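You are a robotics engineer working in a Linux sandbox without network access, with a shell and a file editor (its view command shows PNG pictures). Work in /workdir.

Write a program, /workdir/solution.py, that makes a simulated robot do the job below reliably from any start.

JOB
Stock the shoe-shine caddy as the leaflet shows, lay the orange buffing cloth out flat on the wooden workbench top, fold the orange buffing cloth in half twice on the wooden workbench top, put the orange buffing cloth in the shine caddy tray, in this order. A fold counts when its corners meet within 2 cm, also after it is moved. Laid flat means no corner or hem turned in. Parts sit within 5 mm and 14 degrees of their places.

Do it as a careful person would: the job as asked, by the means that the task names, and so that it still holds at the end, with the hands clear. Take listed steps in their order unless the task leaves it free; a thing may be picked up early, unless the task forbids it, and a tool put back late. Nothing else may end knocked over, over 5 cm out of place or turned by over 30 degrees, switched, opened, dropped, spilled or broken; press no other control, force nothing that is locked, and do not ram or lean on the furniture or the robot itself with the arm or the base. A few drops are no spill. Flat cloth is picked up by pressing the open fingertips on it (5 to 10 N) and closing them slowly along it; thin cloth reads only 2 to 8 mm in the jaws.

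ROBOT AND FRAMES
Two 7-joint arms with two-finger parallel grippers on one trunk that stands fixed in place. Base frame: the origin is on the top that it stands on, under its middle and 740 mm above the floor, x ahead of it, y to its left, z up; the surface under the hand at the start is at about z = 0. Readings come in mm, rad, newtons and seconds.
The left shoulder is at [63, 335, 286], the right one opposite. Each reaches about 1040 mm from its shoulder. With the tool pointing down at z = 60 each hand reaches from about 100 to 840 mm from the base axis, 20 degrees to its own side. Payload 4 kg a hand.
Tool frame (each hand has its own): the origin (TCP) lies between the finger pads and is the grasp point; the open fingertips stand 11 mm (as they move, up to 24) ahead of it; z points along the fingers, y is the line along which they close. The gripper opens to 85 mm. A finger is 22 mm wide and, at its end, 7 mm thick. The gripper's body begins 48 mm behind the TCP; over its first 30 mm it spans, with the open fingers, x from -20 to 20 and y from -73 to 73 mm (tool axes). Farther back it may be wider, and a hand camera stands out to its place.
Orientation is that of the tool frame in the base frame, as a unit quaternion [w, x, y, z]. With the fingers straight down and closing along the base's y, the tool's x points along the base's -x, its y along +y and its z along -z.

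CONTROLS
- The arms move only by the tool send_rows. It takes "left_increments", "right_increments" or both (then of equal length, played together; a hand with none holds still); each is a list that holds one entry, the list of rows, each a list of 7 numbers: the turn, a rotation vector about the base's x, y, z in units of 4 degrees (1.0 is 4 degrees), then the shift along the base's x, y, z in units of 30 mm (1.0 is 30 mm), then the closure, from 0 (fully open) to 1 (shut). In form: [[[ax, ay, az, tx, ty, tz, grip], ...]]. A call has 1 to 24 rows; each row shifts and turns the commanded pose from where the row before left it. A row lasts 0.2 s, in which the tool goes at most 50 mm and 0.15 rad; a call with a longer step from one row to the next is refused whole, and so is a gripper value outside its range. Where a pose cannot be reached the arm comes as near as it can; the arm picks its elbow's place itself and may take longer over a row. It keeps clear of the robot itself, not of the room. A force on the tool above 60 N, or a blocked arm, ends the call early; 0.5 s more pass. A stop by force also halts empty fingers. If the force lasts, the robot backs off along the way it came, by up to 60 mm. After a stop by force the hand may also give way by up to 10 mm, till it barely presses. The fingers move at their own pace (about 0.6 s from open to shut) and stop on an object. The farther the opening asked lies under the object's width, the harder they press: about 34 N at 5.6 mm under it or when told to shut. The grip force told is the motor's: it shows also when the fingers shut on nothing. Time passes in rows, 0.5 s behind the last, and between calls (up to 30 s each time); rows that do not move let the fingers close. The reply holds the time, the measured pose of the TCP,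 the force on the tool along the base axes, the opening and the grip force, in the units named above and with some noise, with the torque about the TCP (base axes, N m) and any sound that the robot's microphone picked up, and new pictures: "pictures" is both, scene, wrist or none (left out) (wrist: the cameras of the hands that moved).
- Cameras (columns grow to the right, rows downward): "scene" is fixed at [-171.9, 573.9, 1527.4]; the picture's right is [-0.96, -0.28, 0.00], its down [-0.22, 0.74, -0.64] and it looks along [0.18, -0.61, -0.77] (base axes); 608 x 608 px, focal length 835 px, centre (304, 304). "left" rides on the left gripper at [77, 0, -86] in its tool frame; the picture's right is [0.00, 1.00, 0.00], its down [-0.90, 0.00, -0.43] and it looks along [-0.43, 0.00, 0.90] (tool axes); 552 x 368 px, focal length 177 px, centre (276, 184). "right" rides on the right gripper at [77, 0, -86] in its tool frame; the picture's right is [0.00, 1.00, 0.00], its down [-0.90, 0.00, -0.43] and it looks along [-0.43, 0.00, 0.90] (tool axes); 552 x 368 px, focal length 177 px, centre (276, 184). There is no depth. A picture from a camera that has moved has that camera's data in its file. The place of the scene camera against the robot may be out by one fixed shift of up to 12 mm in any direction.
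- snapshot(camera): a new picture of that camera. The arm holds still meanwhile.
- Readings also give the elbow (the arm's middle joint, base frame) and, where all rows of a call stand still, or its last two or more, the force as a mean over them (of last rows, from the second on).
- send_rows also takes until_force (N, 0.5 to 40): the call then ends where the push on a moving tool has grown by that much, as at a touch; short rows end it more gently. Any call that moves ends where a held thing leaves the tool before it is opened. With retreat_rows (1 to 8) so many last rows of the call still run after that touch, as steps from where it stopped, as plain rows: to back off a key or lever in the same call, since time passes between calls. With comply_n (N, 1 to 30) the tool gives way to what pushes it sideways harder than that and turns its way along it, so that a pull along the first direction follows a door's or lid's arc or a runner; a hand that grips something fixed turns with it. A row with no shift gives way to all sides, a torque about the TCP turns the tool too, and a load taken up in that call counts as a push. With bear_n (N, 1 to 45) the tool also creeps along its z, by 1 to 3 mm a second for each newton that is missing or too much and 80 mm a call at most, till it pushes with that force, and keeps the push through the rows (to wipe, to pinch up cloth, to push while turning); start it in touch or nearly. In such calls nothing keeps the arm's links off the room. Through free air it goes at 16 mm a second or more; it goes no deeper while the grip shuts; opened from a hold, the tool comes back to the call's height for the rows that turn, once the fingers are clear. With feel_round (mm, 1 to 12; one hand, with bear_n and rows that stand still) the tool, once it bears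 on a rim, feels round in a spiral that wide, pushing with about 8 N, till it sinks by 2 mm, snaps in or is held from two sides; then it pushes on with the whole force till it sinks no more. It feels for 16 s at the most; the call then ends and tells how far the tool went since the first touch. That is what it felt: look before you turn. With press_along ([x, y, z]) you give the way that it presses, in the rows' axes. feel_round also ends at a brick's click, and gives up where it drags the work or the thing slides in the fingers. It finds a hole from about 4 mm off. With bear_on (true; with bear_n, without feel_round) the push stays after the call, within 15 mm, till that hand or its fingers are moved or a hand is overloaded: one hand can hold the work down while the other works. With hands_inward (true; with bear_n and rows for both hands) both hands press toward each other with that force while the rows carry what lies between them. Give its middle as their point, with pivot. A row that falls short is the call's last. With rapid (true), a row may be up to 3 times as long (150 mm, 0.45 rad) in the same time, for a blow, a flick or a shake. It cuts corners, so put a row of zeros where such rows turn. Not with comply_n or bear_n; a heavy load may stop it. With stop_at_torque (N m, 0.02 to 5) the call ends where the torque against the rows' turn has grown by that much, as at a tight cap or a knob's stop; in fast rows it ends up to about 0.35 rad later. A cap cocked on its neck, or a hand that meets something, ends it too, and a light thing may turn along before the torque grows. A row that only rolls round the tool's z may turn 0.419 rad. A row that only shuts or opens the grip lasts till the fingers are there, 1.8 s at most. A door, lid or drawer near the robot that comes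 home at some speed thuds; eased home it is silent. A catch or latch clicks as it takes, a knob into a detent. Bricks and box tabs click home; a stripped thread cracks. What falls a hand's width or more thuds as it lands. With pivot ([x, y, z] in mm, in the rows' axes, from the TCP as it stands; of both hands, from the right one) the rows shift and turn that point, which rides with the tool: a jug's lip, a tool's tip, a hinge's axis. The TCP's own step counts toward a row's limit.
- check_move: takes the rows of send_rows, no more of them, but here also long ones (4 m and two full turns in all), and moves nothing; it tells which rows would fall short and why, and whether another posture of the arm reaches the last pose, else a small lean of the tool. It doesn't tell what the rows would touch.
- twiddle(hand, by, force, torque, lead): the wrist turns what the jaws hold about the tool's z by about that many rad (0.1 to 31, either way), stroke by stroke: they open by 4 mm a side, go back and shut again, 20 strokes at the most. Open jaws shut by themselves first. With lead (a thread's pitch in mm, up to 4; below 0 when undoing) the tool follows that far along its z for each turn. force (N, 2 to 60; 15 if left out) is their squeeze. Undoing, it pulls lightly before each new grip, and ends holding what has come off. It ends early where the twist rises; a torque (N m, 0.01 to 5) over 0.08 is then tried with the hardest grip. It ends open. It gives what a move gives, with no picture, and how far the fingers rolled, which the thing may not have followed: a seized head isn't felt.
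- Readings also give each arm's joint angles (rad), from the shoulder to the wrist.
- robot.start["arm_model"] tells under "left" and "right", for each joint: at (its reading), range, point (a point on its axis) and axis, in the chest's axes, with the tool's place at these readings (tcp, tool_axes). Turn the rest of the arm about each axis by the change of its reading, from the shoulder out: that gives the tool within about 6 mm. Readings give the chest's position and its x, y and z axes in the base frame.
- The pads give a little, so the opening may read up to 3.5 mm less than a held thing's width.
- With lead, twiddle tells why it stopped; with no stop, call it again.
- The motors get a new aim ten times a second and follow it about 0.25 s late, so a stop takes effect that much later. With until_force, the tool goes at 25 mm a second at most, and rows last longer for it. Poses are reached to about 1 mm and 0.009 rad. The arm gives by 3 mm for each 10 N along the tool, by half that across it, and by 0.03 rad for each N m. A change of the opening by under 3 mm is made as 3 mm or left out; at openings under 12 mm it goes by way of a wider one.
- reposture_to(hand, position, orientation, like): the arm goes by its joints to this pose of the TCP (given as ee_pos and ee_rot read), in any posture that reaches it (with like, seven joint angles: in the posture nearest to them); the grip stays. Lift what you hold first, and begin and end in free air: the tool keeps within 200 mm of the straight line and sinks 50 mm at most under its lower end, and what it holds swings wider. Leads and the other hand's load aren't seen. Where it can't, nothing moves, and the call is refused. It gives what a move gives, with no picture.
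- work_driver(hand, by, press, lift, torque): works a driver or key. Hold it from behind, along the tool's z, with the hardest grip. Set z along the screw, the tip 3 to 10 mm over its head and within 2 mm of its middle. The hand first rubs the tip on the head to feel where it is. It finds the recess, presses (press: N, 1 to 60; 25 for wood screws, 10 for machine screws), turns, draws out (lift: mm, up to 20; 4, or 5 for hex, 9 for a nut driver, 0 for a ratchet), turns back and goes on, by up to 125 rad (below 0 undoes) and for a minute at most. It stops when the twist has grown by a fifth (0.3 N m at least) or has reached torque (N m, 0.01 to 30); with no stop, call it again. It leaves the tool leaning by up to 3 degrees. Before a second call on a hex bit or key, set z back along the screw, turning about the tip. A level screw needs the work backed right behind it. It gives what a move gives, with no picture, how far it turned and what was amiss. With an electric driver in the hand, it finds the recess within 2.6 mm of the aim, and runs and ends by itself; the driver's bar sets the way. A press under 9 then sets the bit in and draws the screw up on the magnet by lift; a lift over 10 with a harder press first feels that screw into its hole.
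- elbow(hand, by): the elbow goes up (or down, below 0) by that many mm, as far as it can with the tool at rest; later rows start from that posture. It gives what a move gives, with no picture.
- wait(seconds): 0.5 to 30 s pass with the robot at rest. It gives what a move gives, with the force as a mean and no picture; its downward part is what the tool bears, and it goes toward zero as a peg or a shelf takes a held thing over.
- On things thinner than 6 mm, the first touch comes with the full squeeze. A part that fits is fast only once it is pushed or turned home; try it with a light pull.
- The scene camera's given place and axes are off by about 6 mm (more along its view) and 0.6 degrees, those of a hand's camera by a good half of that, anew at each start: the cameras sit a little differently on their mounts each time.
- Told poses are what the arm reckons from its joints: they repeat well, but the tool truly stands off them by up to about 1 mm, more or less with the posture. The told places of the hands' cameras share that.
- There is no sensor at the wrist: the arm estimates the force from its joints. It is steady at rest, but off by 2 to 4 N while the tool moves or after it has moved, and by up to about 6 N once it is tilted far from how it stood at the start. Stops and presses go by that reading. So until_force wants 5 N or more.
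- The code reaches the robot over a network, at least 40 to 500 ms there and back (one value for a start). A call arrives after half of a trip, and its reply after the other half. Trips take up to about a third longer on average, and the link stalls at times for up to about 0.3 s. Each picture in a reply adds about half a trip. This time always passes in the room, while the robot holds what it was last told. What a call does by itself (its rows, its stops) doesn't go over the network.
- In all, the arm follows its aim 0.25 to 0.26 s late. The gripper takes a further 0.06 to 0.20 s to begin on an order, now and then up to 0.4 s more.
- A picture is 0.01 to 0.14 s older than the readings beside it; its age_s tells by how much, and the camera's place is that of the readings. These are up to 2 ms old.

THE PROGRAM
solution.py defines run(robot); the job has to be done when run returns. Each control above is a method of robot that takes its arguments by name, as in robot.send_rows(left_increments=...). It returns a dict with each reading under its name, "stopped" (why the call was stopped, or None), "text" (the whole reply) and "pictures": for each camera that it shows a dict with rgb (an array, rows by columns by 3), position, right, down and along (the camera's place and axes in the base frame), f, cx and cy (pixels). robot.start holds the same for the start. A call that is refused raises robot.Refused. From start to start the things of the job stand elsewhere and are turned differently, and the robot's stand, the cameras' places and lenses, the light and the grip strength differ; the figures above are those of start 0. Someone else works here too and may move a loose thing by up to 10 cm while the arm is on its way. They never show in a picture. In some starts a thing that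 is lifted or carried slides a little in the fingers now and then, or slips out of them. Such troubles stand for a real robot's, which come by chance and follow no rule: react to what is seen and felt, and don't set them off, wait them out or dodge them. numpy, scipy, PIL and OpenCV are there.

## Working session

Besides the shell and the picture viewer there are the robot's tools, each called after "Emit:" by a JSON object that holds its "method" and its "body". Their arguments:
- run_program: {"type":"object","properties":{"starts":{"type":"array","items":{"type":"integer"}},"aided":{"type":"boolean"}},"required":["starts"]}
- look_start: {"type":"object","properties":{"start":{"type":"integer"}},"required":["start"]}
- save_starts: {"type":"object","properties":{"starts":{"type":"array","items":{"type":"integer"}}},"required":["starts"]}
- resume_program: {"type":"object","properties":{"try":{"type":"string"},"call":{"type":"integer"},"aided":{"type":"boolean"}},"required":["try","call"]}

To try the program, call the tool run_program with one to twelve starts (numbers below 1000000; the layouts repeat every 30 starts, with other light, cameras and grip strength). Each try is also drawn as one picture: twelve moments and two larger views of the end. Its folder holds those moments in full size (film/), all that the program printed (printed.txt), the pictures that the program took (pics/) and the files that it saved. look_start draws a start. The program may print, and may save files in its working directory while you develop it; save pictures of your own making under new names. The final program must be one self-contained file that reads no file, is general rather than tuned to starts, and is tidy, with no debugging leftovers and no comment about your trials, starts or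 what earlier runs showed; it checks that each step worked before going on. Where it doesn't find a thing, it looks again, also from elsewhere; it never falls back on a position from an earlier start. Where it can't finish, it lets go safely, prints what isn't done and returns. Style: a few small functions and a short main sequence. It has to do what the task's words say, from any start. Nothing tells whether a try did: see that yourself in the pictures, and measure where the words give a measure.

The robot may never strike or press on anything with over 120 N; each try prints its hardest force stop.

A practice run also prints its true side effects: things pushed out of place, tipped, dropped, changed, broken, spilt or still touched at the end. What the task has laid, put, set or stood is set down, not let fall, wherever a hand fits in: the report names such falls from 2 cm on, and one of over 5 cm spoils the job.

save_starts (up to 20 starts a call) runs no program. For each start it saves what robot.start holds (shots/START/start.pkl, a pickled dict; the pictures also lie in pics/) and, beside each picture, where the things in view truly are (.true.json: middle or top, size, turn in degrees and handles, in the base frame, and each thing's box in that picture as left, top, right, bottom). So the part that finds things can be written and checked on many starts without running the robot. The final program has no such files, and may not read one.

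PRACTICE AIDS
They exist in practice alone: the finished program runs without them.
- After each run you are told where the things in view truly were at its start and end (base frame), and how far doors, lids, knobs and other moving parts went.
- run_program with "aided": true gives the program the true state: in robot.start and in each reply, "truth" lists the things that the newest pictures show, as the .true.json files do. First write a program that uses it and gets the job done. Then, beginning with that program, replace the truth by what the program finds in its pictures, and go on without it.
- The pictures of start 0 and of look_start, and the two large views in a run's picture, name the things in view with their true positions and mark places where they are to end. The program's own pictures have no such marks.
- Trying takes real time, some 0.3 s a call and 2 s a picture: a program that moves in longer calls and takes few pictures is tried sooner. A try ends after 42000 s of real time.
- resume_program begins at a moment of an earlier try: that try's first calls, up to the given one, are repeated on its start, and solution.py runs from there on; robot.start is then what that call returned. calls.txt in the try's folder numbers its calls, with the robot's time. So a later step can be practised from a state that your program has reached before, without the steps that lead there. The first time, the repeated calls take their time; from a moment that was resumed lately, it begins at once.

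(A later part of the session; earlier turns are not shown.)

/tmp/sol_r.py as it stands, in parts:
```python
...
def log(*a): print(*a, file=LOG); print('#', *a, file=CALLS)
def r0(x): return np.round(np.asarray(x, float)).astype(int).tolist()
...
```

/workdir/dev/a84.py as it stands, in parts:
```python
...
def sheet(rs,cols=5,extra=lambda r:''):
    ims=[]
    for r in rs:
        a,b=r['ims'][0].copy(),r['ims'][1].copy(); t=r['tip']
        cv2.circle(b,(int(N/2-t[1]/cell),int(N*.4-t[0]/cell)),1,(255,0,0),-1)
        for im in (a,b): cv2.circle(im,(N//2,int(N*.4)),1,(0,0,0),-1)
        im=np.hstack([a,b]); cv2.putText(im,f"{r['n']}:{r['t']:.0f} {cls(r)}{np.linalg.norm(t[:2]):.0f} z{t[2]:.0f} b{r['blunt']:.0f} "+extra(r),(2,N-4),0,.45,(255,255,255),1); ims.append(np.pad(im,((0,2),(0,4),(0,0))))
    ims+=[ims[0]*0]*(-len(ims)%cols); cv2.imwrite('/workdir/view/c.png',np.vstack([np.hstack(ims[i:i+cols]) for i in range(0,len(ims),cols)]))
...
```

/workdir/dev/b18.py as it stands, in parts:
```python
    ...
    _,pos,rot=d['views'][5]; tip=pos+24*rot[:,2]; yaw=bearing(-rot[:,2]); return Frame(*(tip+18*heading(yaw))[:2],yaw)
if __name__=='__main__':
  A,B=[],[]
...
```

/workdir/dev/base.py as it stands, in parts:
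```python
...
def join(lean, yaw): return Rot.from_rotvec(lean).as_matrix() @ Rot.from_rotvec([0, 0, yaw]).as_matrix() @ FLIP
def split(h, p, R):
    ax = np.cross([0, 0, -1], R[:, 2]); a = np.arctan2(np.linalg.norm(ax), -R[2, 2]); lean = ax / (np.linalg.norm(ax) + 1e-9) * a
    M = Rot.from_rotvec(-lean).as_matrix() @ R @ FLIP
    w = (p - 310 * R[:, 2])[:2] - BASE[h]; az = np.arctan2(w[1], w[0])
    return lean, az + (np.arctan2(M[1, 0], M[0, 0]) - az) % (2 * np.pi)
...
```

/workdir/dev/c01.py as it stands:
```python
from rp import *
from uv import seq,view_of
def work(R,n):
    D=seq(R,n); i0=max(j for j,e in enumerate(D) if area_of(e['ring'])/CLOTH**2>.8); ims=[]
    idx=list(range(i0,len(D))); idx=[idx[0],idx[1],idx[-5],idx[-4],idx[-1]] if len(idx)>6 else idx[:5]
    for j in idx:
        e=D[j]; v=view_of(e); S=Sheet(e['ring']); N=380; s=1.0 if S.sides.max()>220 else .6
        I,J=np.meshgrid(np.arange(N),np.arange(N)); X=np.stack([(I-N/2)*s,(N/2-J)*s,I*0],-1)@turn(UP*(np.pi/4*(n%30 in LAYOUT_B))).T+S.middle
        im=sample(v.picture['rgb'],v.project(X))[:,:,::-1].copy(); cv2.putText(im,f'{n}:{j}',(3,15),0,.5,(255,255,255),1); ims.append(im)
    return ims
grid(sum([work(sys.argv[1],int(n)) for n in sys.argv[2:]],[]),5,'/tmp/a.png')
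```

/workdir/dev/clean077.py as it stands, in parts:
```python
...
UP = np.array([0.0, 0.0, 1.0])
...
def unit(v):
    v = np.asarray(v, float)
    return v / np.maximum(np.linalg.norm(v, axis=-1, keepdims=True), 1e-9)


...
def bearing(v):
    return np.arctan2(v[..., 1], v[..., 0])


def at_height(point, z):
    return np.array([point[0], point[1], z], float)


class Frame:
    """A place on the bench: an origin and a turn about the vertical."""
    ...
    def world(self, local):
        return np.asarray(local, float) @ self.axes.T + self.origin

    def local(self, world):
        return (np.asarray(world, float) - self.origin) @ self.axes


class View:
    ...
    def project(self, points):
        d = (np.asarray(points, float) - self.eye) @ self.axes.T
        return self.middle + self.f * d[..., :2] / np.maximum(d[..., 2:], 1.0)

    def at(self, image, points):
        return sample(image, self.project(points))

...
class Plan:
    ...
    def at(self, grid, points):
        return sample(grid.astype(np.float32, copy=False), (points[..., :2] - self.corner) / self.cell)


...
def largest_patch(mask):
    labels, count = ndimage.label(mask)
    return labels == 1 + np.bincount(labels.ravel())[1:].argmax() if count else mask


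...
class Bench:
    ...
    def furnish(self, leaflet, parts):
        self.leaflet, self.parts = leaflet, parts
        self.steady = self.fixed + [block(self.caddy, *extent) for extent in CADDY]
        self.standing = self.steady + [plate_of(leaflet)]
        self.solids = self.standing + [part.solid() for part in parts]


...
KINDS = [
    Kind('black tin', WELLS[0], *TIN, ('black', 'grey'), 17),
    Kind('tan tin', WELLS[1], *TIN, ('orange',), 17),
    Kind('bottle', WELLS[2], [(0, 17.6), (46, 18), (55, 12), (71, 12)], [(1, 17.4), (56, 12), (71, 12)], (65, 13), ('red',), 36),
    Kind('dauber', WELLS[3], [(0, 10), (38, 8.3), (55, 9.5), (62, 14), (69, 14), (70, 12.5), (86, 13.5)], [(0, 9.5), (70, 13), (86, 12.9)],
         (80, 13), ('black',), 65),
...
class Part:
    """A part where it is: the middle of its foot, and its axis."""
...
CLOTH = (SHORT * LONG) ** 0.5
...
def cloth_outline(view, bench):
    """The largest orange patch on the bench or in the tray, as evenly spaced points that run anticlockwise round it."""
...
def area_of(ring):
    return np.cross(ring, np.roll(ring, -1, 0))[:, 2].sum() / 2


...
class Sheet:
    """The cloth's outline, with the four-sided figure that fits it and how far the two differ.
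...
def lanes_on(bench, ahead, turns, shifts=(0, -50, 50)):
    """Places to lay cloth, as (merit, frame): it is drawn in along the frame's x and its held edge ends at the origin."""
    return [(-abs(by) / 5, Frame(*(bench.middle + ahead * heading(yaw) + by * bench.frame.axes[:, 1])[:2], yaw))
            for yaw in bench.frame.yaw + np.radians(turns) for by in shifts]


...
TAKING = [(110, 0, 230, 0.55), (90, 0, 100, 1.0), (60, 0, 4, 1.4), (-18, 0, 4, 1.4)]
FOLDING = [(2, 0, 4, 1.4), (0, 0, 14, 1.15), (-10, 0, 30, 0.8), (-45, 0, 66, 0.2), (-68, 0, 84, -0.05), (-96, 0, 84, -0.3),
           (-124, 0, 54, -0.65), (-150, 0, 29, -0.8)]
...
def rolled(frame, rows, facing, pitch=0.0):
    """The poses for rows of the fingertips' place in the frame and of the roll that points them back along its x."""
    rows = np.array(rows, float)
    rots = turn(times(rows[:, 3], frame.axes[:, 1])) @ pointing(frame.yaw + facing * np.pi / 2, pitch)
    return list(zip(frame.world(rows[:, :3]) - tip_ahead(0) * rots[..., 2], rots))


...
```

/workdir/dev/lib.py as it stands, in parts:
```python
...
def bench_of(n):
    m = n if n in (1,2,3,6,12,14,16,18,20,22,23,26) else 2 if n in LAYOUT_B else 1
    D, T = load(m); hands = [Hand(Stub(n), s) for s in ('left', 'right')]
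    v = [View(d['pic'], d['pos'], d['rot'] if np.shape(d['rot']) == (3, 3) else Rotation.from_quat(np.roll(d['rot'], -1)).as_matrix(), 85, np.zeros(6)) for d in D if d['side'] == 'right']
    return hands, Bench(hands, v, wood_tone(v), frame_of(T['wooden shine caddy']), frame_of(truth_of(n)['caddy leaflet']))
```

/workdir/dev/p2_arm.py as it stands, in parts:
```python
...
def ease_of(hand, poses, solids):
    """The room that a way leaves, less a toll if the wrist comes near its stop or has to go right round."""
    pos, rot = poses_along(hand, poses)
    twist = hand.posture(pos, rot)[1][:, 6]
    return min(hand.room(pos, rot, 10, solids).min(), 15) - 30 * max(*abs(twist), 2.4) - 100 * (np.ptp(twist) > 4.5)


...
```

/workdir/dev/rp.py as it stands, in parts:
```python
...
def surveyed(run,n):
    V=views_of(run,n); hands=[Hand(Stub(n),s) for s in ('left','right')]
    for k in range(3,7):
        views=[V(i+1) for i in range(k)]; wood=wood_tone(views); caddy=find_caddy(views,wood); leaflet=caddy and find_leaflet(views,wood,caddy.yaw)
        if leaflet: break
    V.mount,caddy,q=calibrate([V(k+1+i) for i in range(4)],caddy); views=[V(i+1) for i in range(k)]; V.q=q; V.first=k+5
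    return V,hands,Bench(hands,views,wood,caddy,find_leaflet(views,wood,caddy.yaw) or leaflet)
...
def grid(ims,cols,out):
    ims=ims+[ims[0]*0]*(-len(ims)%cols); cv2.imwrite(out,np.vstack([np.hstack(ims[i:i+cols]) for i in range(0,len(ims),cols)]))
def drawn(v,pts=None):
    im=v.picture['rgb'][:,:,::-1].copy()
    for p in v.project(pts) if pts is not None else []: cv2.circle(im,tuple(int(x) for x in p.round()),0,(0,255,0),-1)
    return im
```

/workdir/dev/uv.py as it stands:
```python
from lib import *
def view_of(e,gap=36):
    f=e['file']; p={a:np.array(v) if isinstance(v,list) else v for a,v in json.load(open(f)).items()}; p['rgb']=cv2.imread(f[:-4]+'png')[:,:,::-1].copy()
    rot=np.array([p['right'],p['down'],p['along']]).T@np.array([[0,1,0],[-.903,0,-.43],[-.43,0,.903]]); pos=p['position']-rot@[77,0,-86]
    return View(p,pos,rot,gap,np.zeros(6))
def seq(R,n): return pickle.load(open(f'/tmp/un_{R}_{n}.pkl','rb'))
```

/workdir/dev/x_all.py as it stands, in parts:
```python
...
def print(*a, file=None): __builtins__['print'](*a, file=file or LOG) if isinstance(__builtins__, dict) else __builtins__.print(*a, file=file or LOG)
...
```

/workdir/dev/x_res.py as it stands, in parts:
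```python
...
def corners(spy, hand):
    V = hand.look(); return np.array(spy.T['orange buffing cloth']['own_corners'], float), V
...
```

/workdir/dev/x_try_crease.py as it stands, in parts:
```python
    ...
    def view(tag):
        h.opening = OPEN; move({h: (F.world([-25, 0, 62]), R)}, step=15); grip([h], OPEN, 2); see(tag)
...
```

```bash
cd /workdir/dev; cat lib.py; sed -n 175,314p p2_arm.py; cat > c02.py <<'E'
from lib import *
for n in (1,2):
    hands,b=bench_of(n); right=hands[1]
    b.furnish(Frame(*b.caddy.world([170,345,0])[:2],b.caddy.yaw),[Part(k,b.caddy.world(k.well),UP) for k in KINDS])
    for hs in (1,-1):
      for off in (12,25,40):
        frame=Frame(*b.brink.world([4,0,0])[:2],b.brink.yaw); depth,behind=21,285
        rows=np.add(TAKING+FOLDING+[(depth-behind-7,2*hs,15,-.8)],[0,off*hs,0,0]); P=np.where(rows[:,2]>80,.03,.015); out=[]
        for size,side,facing in product(range(1,12),(1,-1),(1,-1)):
            w=rolled(frame,rows,facing,size*side*P); x=w[-1][1][:,0]; x=x*np.sign(x@frame.axes[:,1])*hs
            out.append((round(float(ease_of(right,w,b.solids)),1),size,side,facing,round(x[2]*63)))
        print(n,hs,off,sorted(out,reverse=True)[:4])
E
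python3 c02.py
```

```text
import pickle, sys, os
_src = ''.join(open(f'/workdir/dev/{p}.py').read() for p in ('p0_head','p1_view','p2_arm','p3_find','p4_stock','p4b_leaflet','p5_cloth'))
exec(_src)
def r0(x): return np.round(np.asarray(x, float)).astype(int).tolist()
def r1(x): return np.round(np.asarray(x, float), 1).tolist()
def note(*a): pass
import glob, json
from rect import load
class Stub:
    def __init__(s, n): s.start = pickle.load(open(f'/workdir/shots/{n}/start.pkl', 'rb'))
def truth_of(n):
    T = {}
    for f in glob.glob(f'/workdir/shots/{n}/pics/*.true.json'):
        t = json.load(open(f)); T.update({x['name']: x for x in (t if isinstance(t, list) else t.get('things'))})
    return T
def frame_of(t): return Frame(*t['centre'][:2], np.radians(t['yaw']))
LAYOUT_B = (2, 6, 12, 22, 24, 29)
def bench_of(n):
    m = n if n in (1,2,3,6,12,14,16,18,20,22,23,26) else 2 if n in LAYOUT_B else 1
    D, T = load(m); hands = [Hand(Stub(n), s) for s in ('left', 'right')]
    v = [View(d['pic'], d['pos'], d['rot'] if np.shape(d['rot']) == (3, 3) else Rotation.from_quat(np.roll(d['rot'], -1)).as_matrix(), 85, np.zeros(6)) for d in D if d['side'] == 'right']
    return hands, Bench(hands, v, wood_tone(v), frame_of(T['wooden shine caddy']), frame_of(truth_of(n)['caddy leaflet']))
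    """Takes the hands through the goals, each a dict of hand to pose. Returns whether they got there."""
    paths = paths_through(goals, step, angle)
    return send(paths, {hand: [hand.opening] * len(path) for hand, path in paths.items()}, **options)


def follow(hand, poses, **options):
    return move(*({hand: pose} for pose in poses), **options)


def can_move(*goals):
    """Whether the arms can follow the goals, with their elbows clear of the walls."""
    for hand, path in paths_through(goals, 20, 0.07).items():
        room = clearance(hand.elbows(path)[:, None], 80, hand.walls)
        if room.min() < min(room[0] - 3, 0):
            return False
    paths = paths_through(goals, 1000, 1.5)
    robot = next(iter(paths)).robot
    try:
        reply = robot.check_move(**rows_for(paths, {hand: [hand.opening] * len(path) for hand, path in paths.items()}))
    except robot.Refused:
        return False
    return 'would fall short' not in reply['text']


def grip(hands, opening, rows=1, **options):
    """Brings the fingers to an opening."""
    return send({hand: [(hand.pos, hand.rot)] * rows for hand in hands},
                {hand: np.linspace(hand.opening, opening, rows + 1)[1:] for hand in hands}, **options)


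def shift(hands, by, **options):
    return move({hand: (hand.pos + by, hand.rot) for hand in hands}, **options)


def rise(hands, solids):
    low = [hand for hand in hands if hand.pos[2] < HOVER - 10]
    return not low or move({hand: hand.eased(at_height(hand.pos, HOVER), hand.rot, solids, gap=hand.opening)[:2] for hand in low})


def swing(hand, pos, rot):
    """Goes to a pose high over the bench and takes up the posture with the elbow at its highest."""
    like = hand.posture(pos, rot)[1] * np.where(np.arange(7) % 2, 1, hand.model['axis'][0][2])
    try:
        hand.read(hand.robot.reposture_to(hand=hand.side, position=pos.tolist(), like=like.tolist(),
                                          orientation=np.roll(Rotation.from_matrix(rot).as_quat(), 1).tolist()))
    except hand.robot.Refused:
        return can_move({hand: (pos, rot)}) and move({hand: (pos, rot)})
    return np.linalg.norm(hand.pos - pos) < 6


def stand_by(hand):
    """Takes a hand out of the way, to its own side."""
    return hand.rests() or swing(hand, *hand.rest)


def take_places(hands, poses):
    """Swings the hands to their poses or out of the way; if they cannot pass each other, by way of their rests.

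    With a wall at its back, the left arm has no room to swing round the right one.
    """
    def go(hand):
        return swing(hand, *poses[hand]) if hand in poses else stand_by(hand)

    (left, right), order = hands, sorted(hands[::-1], key=lambda hand: hand in poses)
    if clearance(left.shoulder[None], 250, left.walls) < 0 and (left in poses or not left.rests()) and stand_by(right):
        order = hands
    if all(map(go, order)):
        return True
    for hand in hands + hands:
        stand_by(hand)
    return all(map(go, order))


def poses_along(hand, poses):
    """The places and the axes of the tool at short steps along a way."""
    steps = [step for a, b in zip(poses, poses[1:]) for step in hand.way(a, b, np.linspace(0, 1, 13))]
    return tuple(np.array(values) for values in zip(*steps))


def ease_of(hand, poses, solids):
    """The room that a way leaves, less a toll if the wrist comes near its stop or has to go right round."""
    pos, rot = poses_along(hand, poses)
    twist = hand.posture(pos, rot)[1][:, 6]
    return min(hand.room(pos, rot, 10, solids).min(), 15) - 30 * max(*abs(twist), 2.4) - 100 * (np.ptp(twist) > 4.5)


def travel(hand, pose, solids, high=False):
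    """Takes a hand to a pose, over whatever stands between. By the high way the arm also takes up its best posture."""
    for up in () if high else (0, 60, 130):
        way = [(at_height(pos, max(hand.pos[2], pose[0][2]) + up), rot) for pos, rot in ((hand.pos, hand.rot), pose)]
        goals = [{hand: step} for step in way + [pose]]
        if hand.room(*poses_along(hand, way), hand.opening, solids).min() > 12 and can_move(*goals):
            return move(*goals)
    over = [hand.eased(at_height(pos, max(pos[2], HOVER)), rot, solids)[:2] for pos, rot in ((hand.pos, hand.rot), pose)]
    return move({hand: over[0]}) and swing(hand, *over[1]) and move({hand: pose})


def look_from(hand, point, yaw, solids, high=False, pitch=0.0):
    """Takes a picture from the point, or from as much higher as it takes to have room."""
    hand.opening = OPEN
    for up in (0, 40, 80, 140, 220):
        pos, rot, room = hand.eased(point + UP * up, pointing(yaw, pitch), solids)
        if room > 4 and travel(hand, (pos, rot), solids, high):
            break
    return hand.look()


class Solid:
    """A box, or a cylinder about its own z whose half sizes are (radius, 0, half its length)."""

    def __init__(self, centre, half, axes=np.eye(3)):
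        self.centre, self.half, self.axes = np.array(centre, float), np.array(half, float), axes

    def distance(self, points):
        x, y, z = np.abs(np.tensordot(self.axes, points - self.centre, (0, -1)))
        x, y = (np.hypot(x, y), 0 * y - 1e3) if self.half[1] == 0 else (x, y)
        x, y, z = x - self.half[0], y - self.half[1], z - self.half[2]
        outside = np.sqrt(np.maximum(x, 0) ** 2 + np.maximum(y, 0) ** 2 + np.maximum(z, 0) ** 2)
        return outside + np.minimum(np.maximum(np.maximum(x, y), z), 0)


SLAB = Solid([0, 0, -500], [3000, 3000, 500])


def clearance(centres, radii, solids):
    return np.min([(solid.distance(centres) - radii).min(-1) for solid in solids], axis=0)


def apart(a, b):
    """The room between two arms, each given by its balls."""
    (centres_a, radii_a), (centres_b, radii_b) = ((centres[..., radii > 10, :], radii[radii > 10]) for centres, radii in (a, b))
    distance = np.linalg.norm(centres_a[..., None, :] - centres_b[..., None, :, :], axis=-1)
    return (distance - radii_a[:, None] - radii_b).min((-1, -2))


def robot_solids(hands):
    """The mast between the arms, and the arms' pedestals."""
    mast = [Solid([0, 0, 48], [50, 0, 48]), Solid([-18, 0, 106], [88, 30, 16]),
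            Solid([-106, 0, 500], [20, 0, 410], turn([0, -0.265, 0]))]
    return mast + [Solid(at_height(hand.shoulder, 170), [48, 0, 170]) for hand in hands]
1 1 12 [(-57.0, 10, 1, 1, 7), (-57.0, 9, 1, 1, 6), (-57.0, 8, 1, 1, 5), (-59.2, 11, 1, 1, 7)]
1 1 25 [(-57.0, 11, 1, 1, 7), (-57.0, 10, 1, 1, 7), (-59.8, 9, 1, 1, 6), (-65.9, 8, 1, 1, 5)]
1 1 40 [(-61.8, 11, 1, 1, 7), (-66.5, 10, 1, 1, 7), (-72.2, 9, 1, 1, 6), (-79.0, 8, 1, 1, 5)]
1 -1 12 [(-64.6, 4, 1, 1, -3), (-65.0, 5, 1, 1, -3), (-67.9, 6, 1, 1, -4), (-70.8, 7, 1, 1, -5)]
1 -1 25 [(-69.7, 2, 1, 1, -1), (-72.3, 3, 1, 1, -2), (-75.1, 4, 1, 1, -3), (-77.9, 5, 1, 1, -3)]
1 -1 40 [(-81.7, 1, 1, 1, -1), (-82.2, 1, -1, 1, 1), (-84.5, 2, 1, 1, -1), (-87.2, 3, 1, 1, -2)]
2 1 12 [(-57.0, 11, 1, -1, -7), (-57.0, 10, 1, -1, -7), (-57.0, 9, 1, -1, -6), (-57.0, 8, 1, -1, -5)]
2 1 25 [(-57.0, 11, 1, -1, -7), (-57.0, 10, 1, -1, -7), (-57.0, 9, 1, -1, -6), (-57.0, 8, 1, -1, -5)]
2 1 40 [(-57.0, 11, 1, -1, -7), (-57.0, 10, 1, -1, -7), (-57.0, 9, 1, -1, -6), (-57.0, 8, 1, -1, -5)]
2 -1 12 [(-57.0, 11, 1, -1, 7), (-57.0, 10, 1, -1, 7), (-57.0, 9, 1, -1, 6), (-57.0, 8, 1, -1, 5)]
2 -1 25 [(-57.0, 11, 1, -1, 7), (-57.0, 10, 1, -1, 7), (-60.6, 9, 1, -1, 6), (-65.5, 8, 1, -1, 5)]
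2 -1 40 [(-63.6, 11, 1, -1, 7), (-67.8, 10, 1, -1, 7), (-72.4, 9, 1, -1, 6), (-77.4, 8, 1, -1, 5)]
```

```bash
cd /workdir/dev; ls ../runs/077_start101/film; python3 c01.py 077 101 104 103
```

```text
00_0s.png
01_58s.png
02_97s.png
03_163s.png
04_255s.png
05_358s.png
06_569s.png
07_747s.png
08_924s.png
09_1149s.png
10_1349s.png
11_1628s.png
```

View /tmp/a.png

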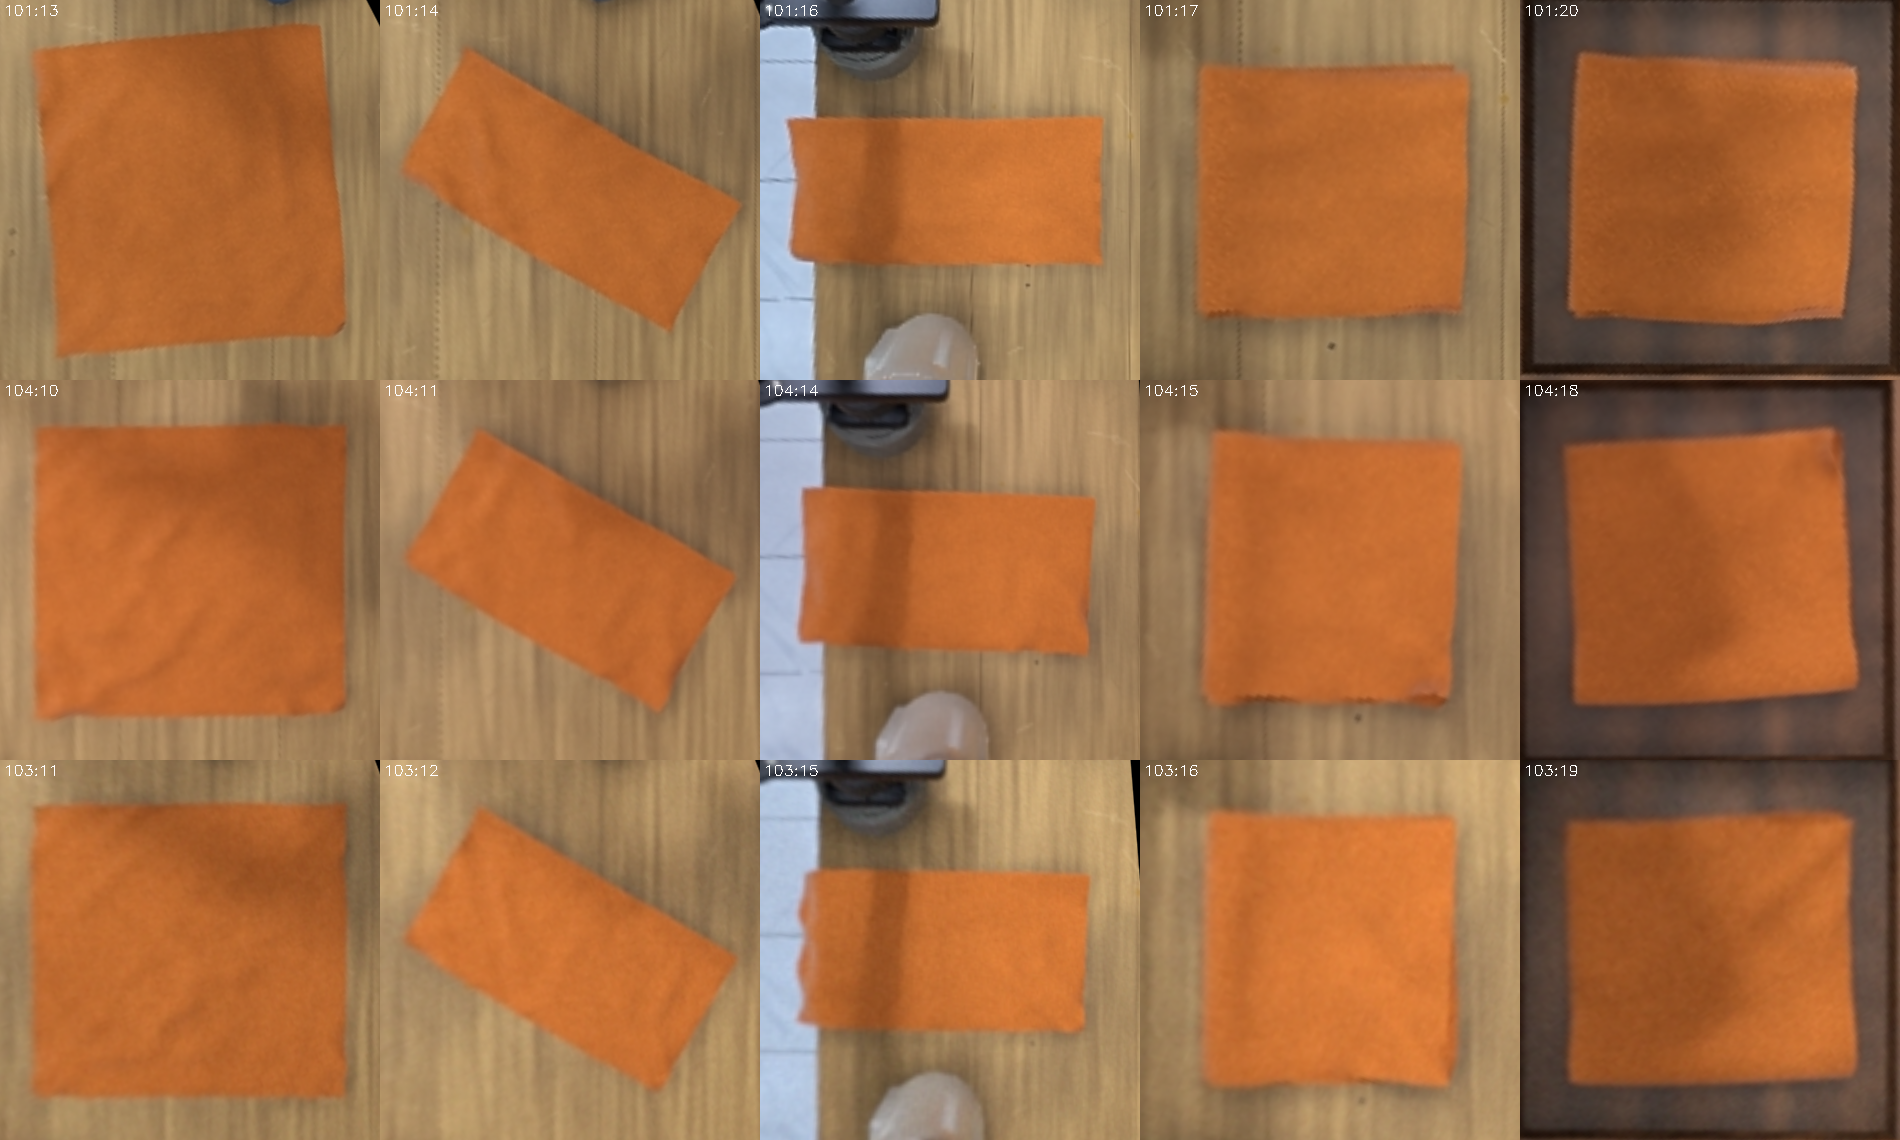

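```bash
cd /workdir/dev; ls b*.py; grep -l "tip_height\|seeming" b*.py | head; cat $(grep -l "seeming" b*.py | tail -1)
```

```text
b01.py
b02.py
b03.py
b04.py
b05.py
b06.py
b07.py
b08.py
b09.py
b10.py
b11.py
b12.py
b13.py
b14.py
b15.py
b16.py
b17.py
b18.py
b19.py
b20.py
base.py
b06.py
```

```bash
cd /workdir/dev; cat b06.py; sed -n 1,177p p1_view.py
```

```text
from rp import *
import lib
from uv import seq
G=tip_height.__globals__
ims=[]; OUT={}
for n in (87,88,90,91,92,93,94,95,96,97):
    V,hands,b=surveyed('072',n); D=seq('072',n); i0=max(j for j,e in enumerate(D) if area_of(e['ring'])/CLOTH**2>.8)
    kend=V.files.index(D[i0+1]['file'])+1
    vs=[(k,V(k,36)) for k in range(max(kend-45,30),kend)]
    sheet=None; log=[]
    for k,v in vs:
        if v.pos[2]>400:
            r=cloth_outline(v,b)
            if r is not None: sheet=Sheet(r)
        elif sheet is not None and v.pos[2]<330:
            v=V(k); j=np.linalg.norm(sheet.corners-(v.pos+90*unit(at_height(v.pos-sheet.middle,0))),axis=1).argmin()
            G['look_from']=lambda *a,**kw: v; rec=[]; G['note']=lambda *a: rec.append(a)
            h=tip_height(hands,b,sheet,j); log.append((k,sheet.corners[j],h,rec[0][3],rec[0][4],v))
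    row=[]
    for j,c in enumerate(sheet.corners):
        L=[l for l in log if np.linalg.norm(l[1]-c)<60]; l=L[-1]; row.append(f'{r0(c[:2])} b{sheet.blunt[j]:.0f} h{l[2]:.0f}({l[3]:.0f},w{l[4]})')
        v=l[5]; x,y=v.project(l[1]); im=cv2.resize(cv2.getRectSubPix(drawn(v),(110,70),(float(x),float(y)+10)),(200,128),interpolation=cv2.INTER_CUBIC); cv2.putText(im,f'{n} h{l[3]:.0f} b{sheet.blunt[j]:.0f}',(3,15),0,.5,(255,255,255),1); ims.append(im)
    S1=Sheet(D[i0+1]['ring']); print(n,*row,sep=' | '); print('     strip',r0(S1.corners[:,:2]))
grid(ims,8,'/tmp/a.png')
# ---------------------------------------------------------------- geometry and pictures

def unit(v):
    v = np.asarray(v, float)
    return v / np.maximum(np.linalg.norm(v, axis=-1, keepdims=True), 1e-9)


def dot(a, b):
    return (a * b).sum(-1)


def arccos(value):
    return np.arccos(np.clip(value, -1, 1))


def wrapped(angle):
    return (angle + np.pi) % (2 * np.pi) - np.pi


def times(lengths, vectors):
    return np.asarray(lengths, float)[..., None] * vectors


def turn(rotvec):
    shape = np.shape(rotvec)
    return Rotation.from_rotvec(np.reshape(rotvec, (-1, 3))).as_matrix().reshape(shape + (3,))


def between(a, b):
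    """The turn from axes a to axes b, as a rotation vector."""
    return Rotation.from_matrix(b @ a.T).as_rotvec()


def heading(angle):
    return np.stack([np.cos(angle), np.sin(angle), np.zeros(np.shape(angle))], -1)


def bearing(v):
    return np.arctan2(v[..., 1], v[..., 0])


def at_height(point, z):
    return np.array([point[0], point[1], z], float)


class Frame:
    """A place on the bench: an origin and a turn about the vertical."""

    def __init__(self, x, y, yaw):
        self.origin, self.yaw, self.axes = np.array([x, y, 0.0]), yaw, turn(UP * yaw)

    def world(self, local):
        return np.asarray(local, float) @ self.axes.T + self.origin

    def local(self, world):
        return (np.asarray(world, float) - self.origin) @ self.axes


class View:
    """A hand camera's picture. The mount is the camera's shift and turn against its told place."""

    def __init__(self, picture, pos, rot, gap, mount):
        self.picture, self.pos, self.rot, self.gap, self.f = picture, pos, rot, gap, picture['f']
        self.middle = np.array([picture['cx'], picture['cy']]) - 0.5
        self.remount(mount)
        self.tones, self.edges = tones(picture['rgb']), edge_image(picture['rgb'])
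        self.lines = cv2.GaussianBlur(cv2.morphologyEx(self.edges[..., 1], cv2.MORPH_TOPHAT, np.ones((7, 7))), (0, 0), 0.5)
        self.free = np.zeros(self.tones.shape[:2], np.float32)
        self.free[3:int(self.project(pos + rot @ [23, 0, -48])[1]), 3:-3] = 1
        finger = [(x * half, gap / 2 + y, z) for half, ys, z in ((12, (-1, 9), tip_ahead(gap) + 1), (14, (-1, 18), tip_ahead(gap) - 36),
                                                                 (20, (0, 34), -40), (20, (-15, 40), -50)) for x in (-1, 1) for y in ys]
        for side, piece in product((-1, 1), (finger[:12], finger[8:])):
            corners = self.project(pos + np.multiply(piece, [1, side, 1]) @ rot.T)
            cv2.fillConvexPoly(self.free, cv2.convexHull(corners.round().astype(np.int32)), 0)

    def remount(self, mount):
        told = np.array([self.picture[name] for name in ('right', 'down', 'along')], float)
        self.axes, self.eye = turn(mount[3:]) @ told, self.picture['position'] + mount[:3] @ told

    def project(self, points):
        d = (np.asarray(points, float) - self.eye) @ self.axes.T
        return self.middle + self.f * d[..., :2] / np.maximum(d[..., 2:], 1.0)

    def at(self, image, points):
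        return sample(image, self.project(points))

    def sees(self, points):
        return self.at(self.free, points) > 0.9

    def drawn(self, edges, shown=True):
        """The pixels of edge points and of their neighbours along the edge, and which of them can be seen."""
        return self.project(np.stack([edges[:, 0], edges[:, 0] + edges[:, 1]], 1)), self.sees(edges[:, 0]) & shown


def sample(image, pixels):
    """The image's values at the pixels (any array of column, row pairs); zero outside it."""
    flat = np.asarray(pixels, np.float32).reshape(-1, 2)
    padded = np.resize(flat, (len(flat) // 1024 + 1, 1024, 2))
    values = cv2.remap(image, padded, None, cv2.INTER_LINEAR)
    return values.reshape(-1, *image.shape[2:])[:len(flat)].reshape(pixels.shape[:-1] + image.shape[2:])


def line(a, b, count):
    """Points along a straight edge, each with its direction."""
    a, b = np.array(a, float), np.array(b, float)
    share = (np.arange(count)[:, None] + 0.5) / count
    return np.stack([a + share * (b - a), np.tile(unit(b - a), (count, 1))], 1)


def circle(centre, radius, count):
    """Points round a level circle, each with its direction."""
    angle = np.arange(count) * 2 * np.pi / count
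    out = np.stack([np.cos(angle), np.sin(angle), 0 * angle], 1)
    return np.stack([centre + radius * out, np.cross(UP, out)], 1)


def placed(edges, axes, origin):
    moved = edges @ axes.T
    moved[:, 0] += origin
    return moved


def nearest_edges(image, pixels, normals, reach):
    """How far along each normal the clearest edge lies (in a grey image: the clearest line), and how strong it is."""
    steps = np.arange(-reach - 1, reach + 1.01, 0.5)
    along = normals[:, ::-1] * [1, -1]
    lines = pixels[:, None] + steps[:, None] * normals[:, None]
    profile = sum(sample(image, lines + side * along[:, None]) for side in (-1, 0, 1)) / 3
    slope = profile[:, 1:-1] if image.ndim == 2 else np.linalg.norm(profile[:, 2:] - profile[:, :-2], axis=-1)
    peak = (slope[:, 1:-1] >= slope[:, :-2]) & (slope[:, 1:-1] >= slope[:, 2:])
    merit = slope[:, 1:-1] * peak * np.exp(-0.7 * (steps[2:-2] / reach) ** 2)
    rows, best = np.arange(len(pixels)), merit.argmax(1) + 1
    before, top, after = slope[rows, best - 1], slope[rows, best], slope[rows, best + 1]
    shift = np.clip(0.25 * (before - after) / np.minimum(before - 2 * top + after, -1e-6), -0.5, 0.5)
    return steps[best + 1] + shift, top * (merit.max(1) > 0)


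def fit_edges(outline, guess, spread, images, reaches):
    """Moves a model till its outline lies on the edges in the images.

    outline(x) gives the model as drawn in each image. Returns x and the share of the outline that is borne out.
    """
    guess, spread = np.array(guess, float), np.array(spread, float)
    x = guess.copy()
    for reach in reaches:
        drawn = outline(x)
        normals = [unit(ends[:, 1] - ends[:, 0])[:, ::-1] * [1, -1] for ends, _ in drawn]
        found = [nearest_edges(image, ends[:, 0], normal, reach)
                 for image, (ends, _), normal in zip(images, drawn, normals)]
        offset, strength = np.concatenate(found, axis=1)
        seen, normals = np.concatenate([seen for _, seen in drawn]), np.concatenate(normals)

        def across(state):
            return (np.concatenate([ends[:, 0] for ends, _ in outline(state)]) * normals).sum(1)

        now = across(x)
        slopes = np.stack([(across(x + 0.01 * step) - now) / 0.01 for step in np.diag(spread)], 1)
        trust, step = seen * np.clip(strength / EDGE_STRENGTH, 0, 1) ** 2, np.zeros(len(x))
        for _ in range(5):
            weight = trust / (1 + ((offset - slopes @ step) / (0.25 * reach)) ** 2)
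            step = np.linalg.solve(slopes.T @ (slopes * weight[:, None]) + 4 * np.eye(len(x)),
                                   slopes.T @ (weight * offset) - 4 * (x - guess) / spread)
        x = x + step * spread
    agreed = trust * np.exp(-(offset - slopes @ step) ** 2)
    return x, agreed.sum() / max(seen.sum(), 1)


def edge_image(rgb):
    """A smoothed picture in which edges in the shade count nearly as much as those in the light."""
    return cv2.GaussianBlur(np.sqrt(rgb.astype(np.float32) + 10), (0, 0), 0.6)



def tones(rgb):
    """How red, how yellow, how light and how rosy each pixel is."""
    red, green, blue = cv2.split(np.log(cv2.GaussianBlur(rgb.astype(np.float32), (0, 0), 0.6) + 6))
    return np.dstack([red - green, green - blue, red, red - 1.6 * green + 0.6 * blue])
```

```bash
cd /workdir/dev; cat > fin77.py <<'E'
import numpy as np
K={101:[[253,-604,42],[251,-608,45],[254,-609,38],[245,-603,19]],102:[[433,-424,26],[433,-428,27],[435,-419,19],[441,-425,26]],103:[[261,-467,37],[257,-462,19],[257,-460,24],[257,-461,26]],
104:[[257,-457,33],[257,-460,37],[251,-459,45],[249,-471,26]],105:[[254,-460,28],[255,-455,23],[254,-453,22],[257,-460,19]],106:[[259,-460,25],[260,-454,22],[258,-463,21],[259,-460,19]],
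107:[[258,-459,20],[262,-460,28],[260,-457,22],[259,-462,21]],108:[[257,-465,36],[258,-460,19],[257,-458,21],[233,-491,22]],109:[[255,-613,26],[227,-581,23],[257,-610,35],[250,-615,19]],
110:[[263,-611,19],[260,-609,31],[263,-612,34],[262,-613,35]],111:[[258,-605,30],[260,-616,27],[254,-616,24],[249,-617,19]],112:[[430,-418,19],[430,-431,23],[431,-427,21],[438,-462,23]]}
E
cat > c03.py <<'E'
from rp import *
from uv import seq
from multiprocessing import Pool
import io,contextlib
with contextlib.redirect_stdout(io.StringIO()):
    import fin72,fin77
K={**fin72.K,**fin77.K}
def raw(view,b,sheet,k):
    frame = Frame(*sheet.corners[k, :2], bearing(sheet.corners[k] - sheet.middle))
    strip = frame.world([[(x, y, 3) for y in range(-25, 26)] for x in range(-70, 70)])
    red, yellow, light, _ = cv2.split(view.at((view.tones - b.wood) * view.free[..., None], strip))
    orange, green = red - 0.3 * yellow, light - red
    cloth = largest_patch((orange > 0.4 * np.median(orange[:20])) & (light > np.median(light[:20]) - 0.55))
    last, (x, y, _), eye = np.flatnonzero(cloth.any(1)).max(initial=0), frame.local(sheet.ring).T, frame.local(view.eye)
    seeming, true = last - 70, (x - np.maximum(abs(y) - 25, 0)).max()
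    return dict(h=eye[2] * (seeming - true) / (seeming - eye[0]),w=cloth[last - 12].sum(),dark=12 * max(np.median(green[cloth]) - green[last - 7:][cloth[last - 7:]].min(), 0),b=sheet.blunt[k],eye=eye)
def work(n):
    R='072' if n<99 else '077'
    V,hands,b=surveyed(R,n); D=seq(R,n); i0=max(j for j,e in enumerate(D) if area_of(e['ring'])/CLOTH**2>.8)
    kend=V.files.index(D[i0+1]['file'])+1; sheet=None; log=[]
    for k in range(max(kend-30,30),kend):
        v=V(k,36)
        if v.pos[2]>400:
            r=cloth_outline(v,b)
            if r is not None: sheet=Sheet(r); top=v
        elif sheet is not None and v.pos[2]<330:
            v=V(k); j=np.linalg.norm(sheet.corners-(v.pos+90*unit(at_height(v.pos-sheet.middle,0))),axis=1).argmin()
            log.append((sheet.corners[j],raw(v,b,sheet,j),v))
    v=V(kend,36); S1=Sheet(cloth_outline(v,b)); g=v.pos+v.rot@[162-525/4,0,-86]
    lane=min((l for _,l in lanes_on(b,75,range(0,360,30),(0,-60,-110))),key=lambda l:np.linalg.norm((l.world([-65,0,0])-g)[:2])+20*abs(unit(S1.corners[S1.sides.argmax()]-S1.corners[S1.sides.argmax()-3])@l.axes[:,0]))
    hems=-lane.axes[:,0]; hs=np.sign(hems@b.brink.axes[:,1]+.01); long=S1.sides.max()>302
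    ks=[k for k in range(4) if (sheet.sides[[k,k-2]].mean()>sheet.sides.mean())==long]; k=max(ks,key=lambda k:(sheet.side(k).mean(0)-sheet.middle)@lane.axes[:,0])
    order=[k,k-1,k-2,k-3] if hs>0 else [k-3,k-2,k-1,k]; ims=[]; row=[]; rec=[]
    for j in order:
        c=sheet.corners[j]; p,r,v=[l for l in log if np.linalg.norm(l[0]-c)<60][-1]; x,y=v.project(p)
        im=cv2.resize(cv2.getRectSubPix(drawn(v),(60,50),(float(x),float(y)+8)),(132,110),interpolation=cv2.INTER_CUBIC)
        F=Frame(*c[:2],bearing(c-sheet.middle)); t=top.at(top.picture['rgb'],F.world([[(15-.6*i,30-.6*jj,3) for jj in range(100)] for i in range(110)]))[:,:,::-1]
        im=np.hstack([im,t]); s=f"h{r['h']:.0f} w{r['w']} d{r['dark']:.0f} b{r['b']:.0f}>{sheet.blunt[j]:.0f}"; cv2.putText(im,f'{n} '+s,(3,12),0,.42,(255,255,255),1); ims.append(im); row.append(s); rec.append(r)
    return ims,f'{n} hs {hs:.0f} z {r0(np.array(K[n])[:,2]-19)} | '+' | '.join(row)
if __name__=='__main__':
    R=Pool(4).map(work,sorted(K)); grid(sum([r[0] for r in R],[]),8,'/tmp/a.png'); print(*[r[1] for r in R],sep='\n')
E
time python3 c03.py
```

```text
87 hs -1 z [5, 14, 17, 5] | h3 w18 d0 b11>2 | h10 w21 d1 b7>7 | h2 w34 d0 b7>6 | h11 w24 d0 b4>4
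88 hs -1 z [9, 10, 0, 5] | h5 w17 d0 b1>0 | h7 w18 d1 b6>5 | h0 w35 d0 b4>5 | h4 w26 d0 b8>8
90 hs 1 z [9, 0, 0, 19] | h5 w14 d0 b8>5 | h1 w49 d0 b5>5 | h6 w12 d1 b7>4 | h8 w19 d3 b8>9
91 hs 1 z [7, 9, 3, 5] | h2 w31 d0 b3>4 | h5 w20 d1 b4>1 | h6 w13 d0 b4>3 | h8 w31 d0 b11>8
92 hs 1 z [13, 9, 9, 0] | h3 w17 d0 b6>6 | h10 w19 d2 b8>8 | h6 w17 d0 b5>5 | h8 w19 d9 b9>9
93 hs 1 z [7, 4, 8, 0] | h8 w18 d1 b4>2 | h8 w16 d0 b1>2 | h13 w15 d7 b8>7 | h3 w43 d0 b6>4
94 hs 1 z [5, 5, 10, 0] | h7 w18 d0 b5>5 | h6 w16 d0 b6>6 | h1 w29 d0 b5>5 | h7 w17 d0 b7>7
95 hs 1 z [8, 7, 8, 6] | h8 w40 d0 b9>4 | h6 w23 d1 b2>0 | h4 w27 d0 b9>4 | h6 w23 d0 b7>7
96 hs -1 z [10, 0, 16, 9] | h6 w27 d0 b5>4 | h1 w51 d2 b13>7 | h9 w16 d3 b7>3 | h3 w30 d2 b8>4
97 hs 1 z [7, 5, 3, 13] | h2 w34 d0 b5>4 | h2 w31 d0 b7>7 | h5 w16 d0 b7>6 | h5 w33 d0 b6>5
101 hs 1 z [23, 26, 19, 0] | h8 w25 d7 b14>9 | h6 w14 d2 b3>1 | h9 w23 d0 b8>4 | h1 w32 d0 b1>7
102 hs -1 z [7, 8, 0, 7] | h5 w29 d1 b8>4 | h3 w28 d0 b8>6 | h5 w20 d2 b6>4 | h-0 w40 d0 b2>2
103 hs 1 z [18, 0, 5, 7] | h7 w28 d0 b6>5 | h4 w31 d0 b5>4 | h6 w17 d2 b7>7 | h5 w18 d0 b2>2
104 hs 1 z [14, 18, 26, 7] | h3 w38 d0 b9>8 | h4 w25 d0 b4>4 | h1 w31 d0 b5>4 | h5 w28 d0 b4>3
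105 hs 1 z [9, 4, 3, 0] | h2 w31 d0 b5>7 | h6 w19 d0 b9>3 | h5 w23 d0 b6>2 | h2 w41 d0 b9>7
106 hs 1 z [6, 3, 2, 0] | h5 w24 d0 b8>4 | h4 w19 d0 b5>2 | h5 w17 d0 b6>5 | h2 w30 d0 b8>6
107 hs 1 z [1, 9, 3, 2] | h3 w37 d0 b1>5 | h5 w41 d0 b11>8 | h6 w23 d0 b6>4 | h1 w41 d0 b4>5
108 hs 1 z [17, 0, 2, 3] | h6 w20 d0 b5>5 | h3 w26 d0 b5>5 | h6 w16 d2 b2>2 | h4 w21 d0 b4>4
109 hs 1 z [7, 4, 16, 0] | h7 w22 d0 b13>9 | h7 w29 d2 b8>1 | h-0 w48 d0 b6>6 | h4 w21 d0 b4>3
110 hs 1 z [0, 12, 15, 16] | h6 w16 d0 b5>3 | h7 w17 d0 b5>4 | h2 w31 d0 b5>3 | h1 w32 d0 b9>7
111 hs 1 z [11, 8, 5, 0] | h2 w29 d0 b8>7 | h6 w15 d0 b3>3 | h1 w32 d0 b4>3 | h5 w22 d0 b4>6
112 hs -1 z [0, 4, 2, 4] | h5 w47 d2 b13>7 | h1 w27 d0 b5>7 | h1 w51 d0 b10>8 | h5 w26 d0 b9>4
real	1m33.364s
user	2m47.631s
sys	0m14.761s
```

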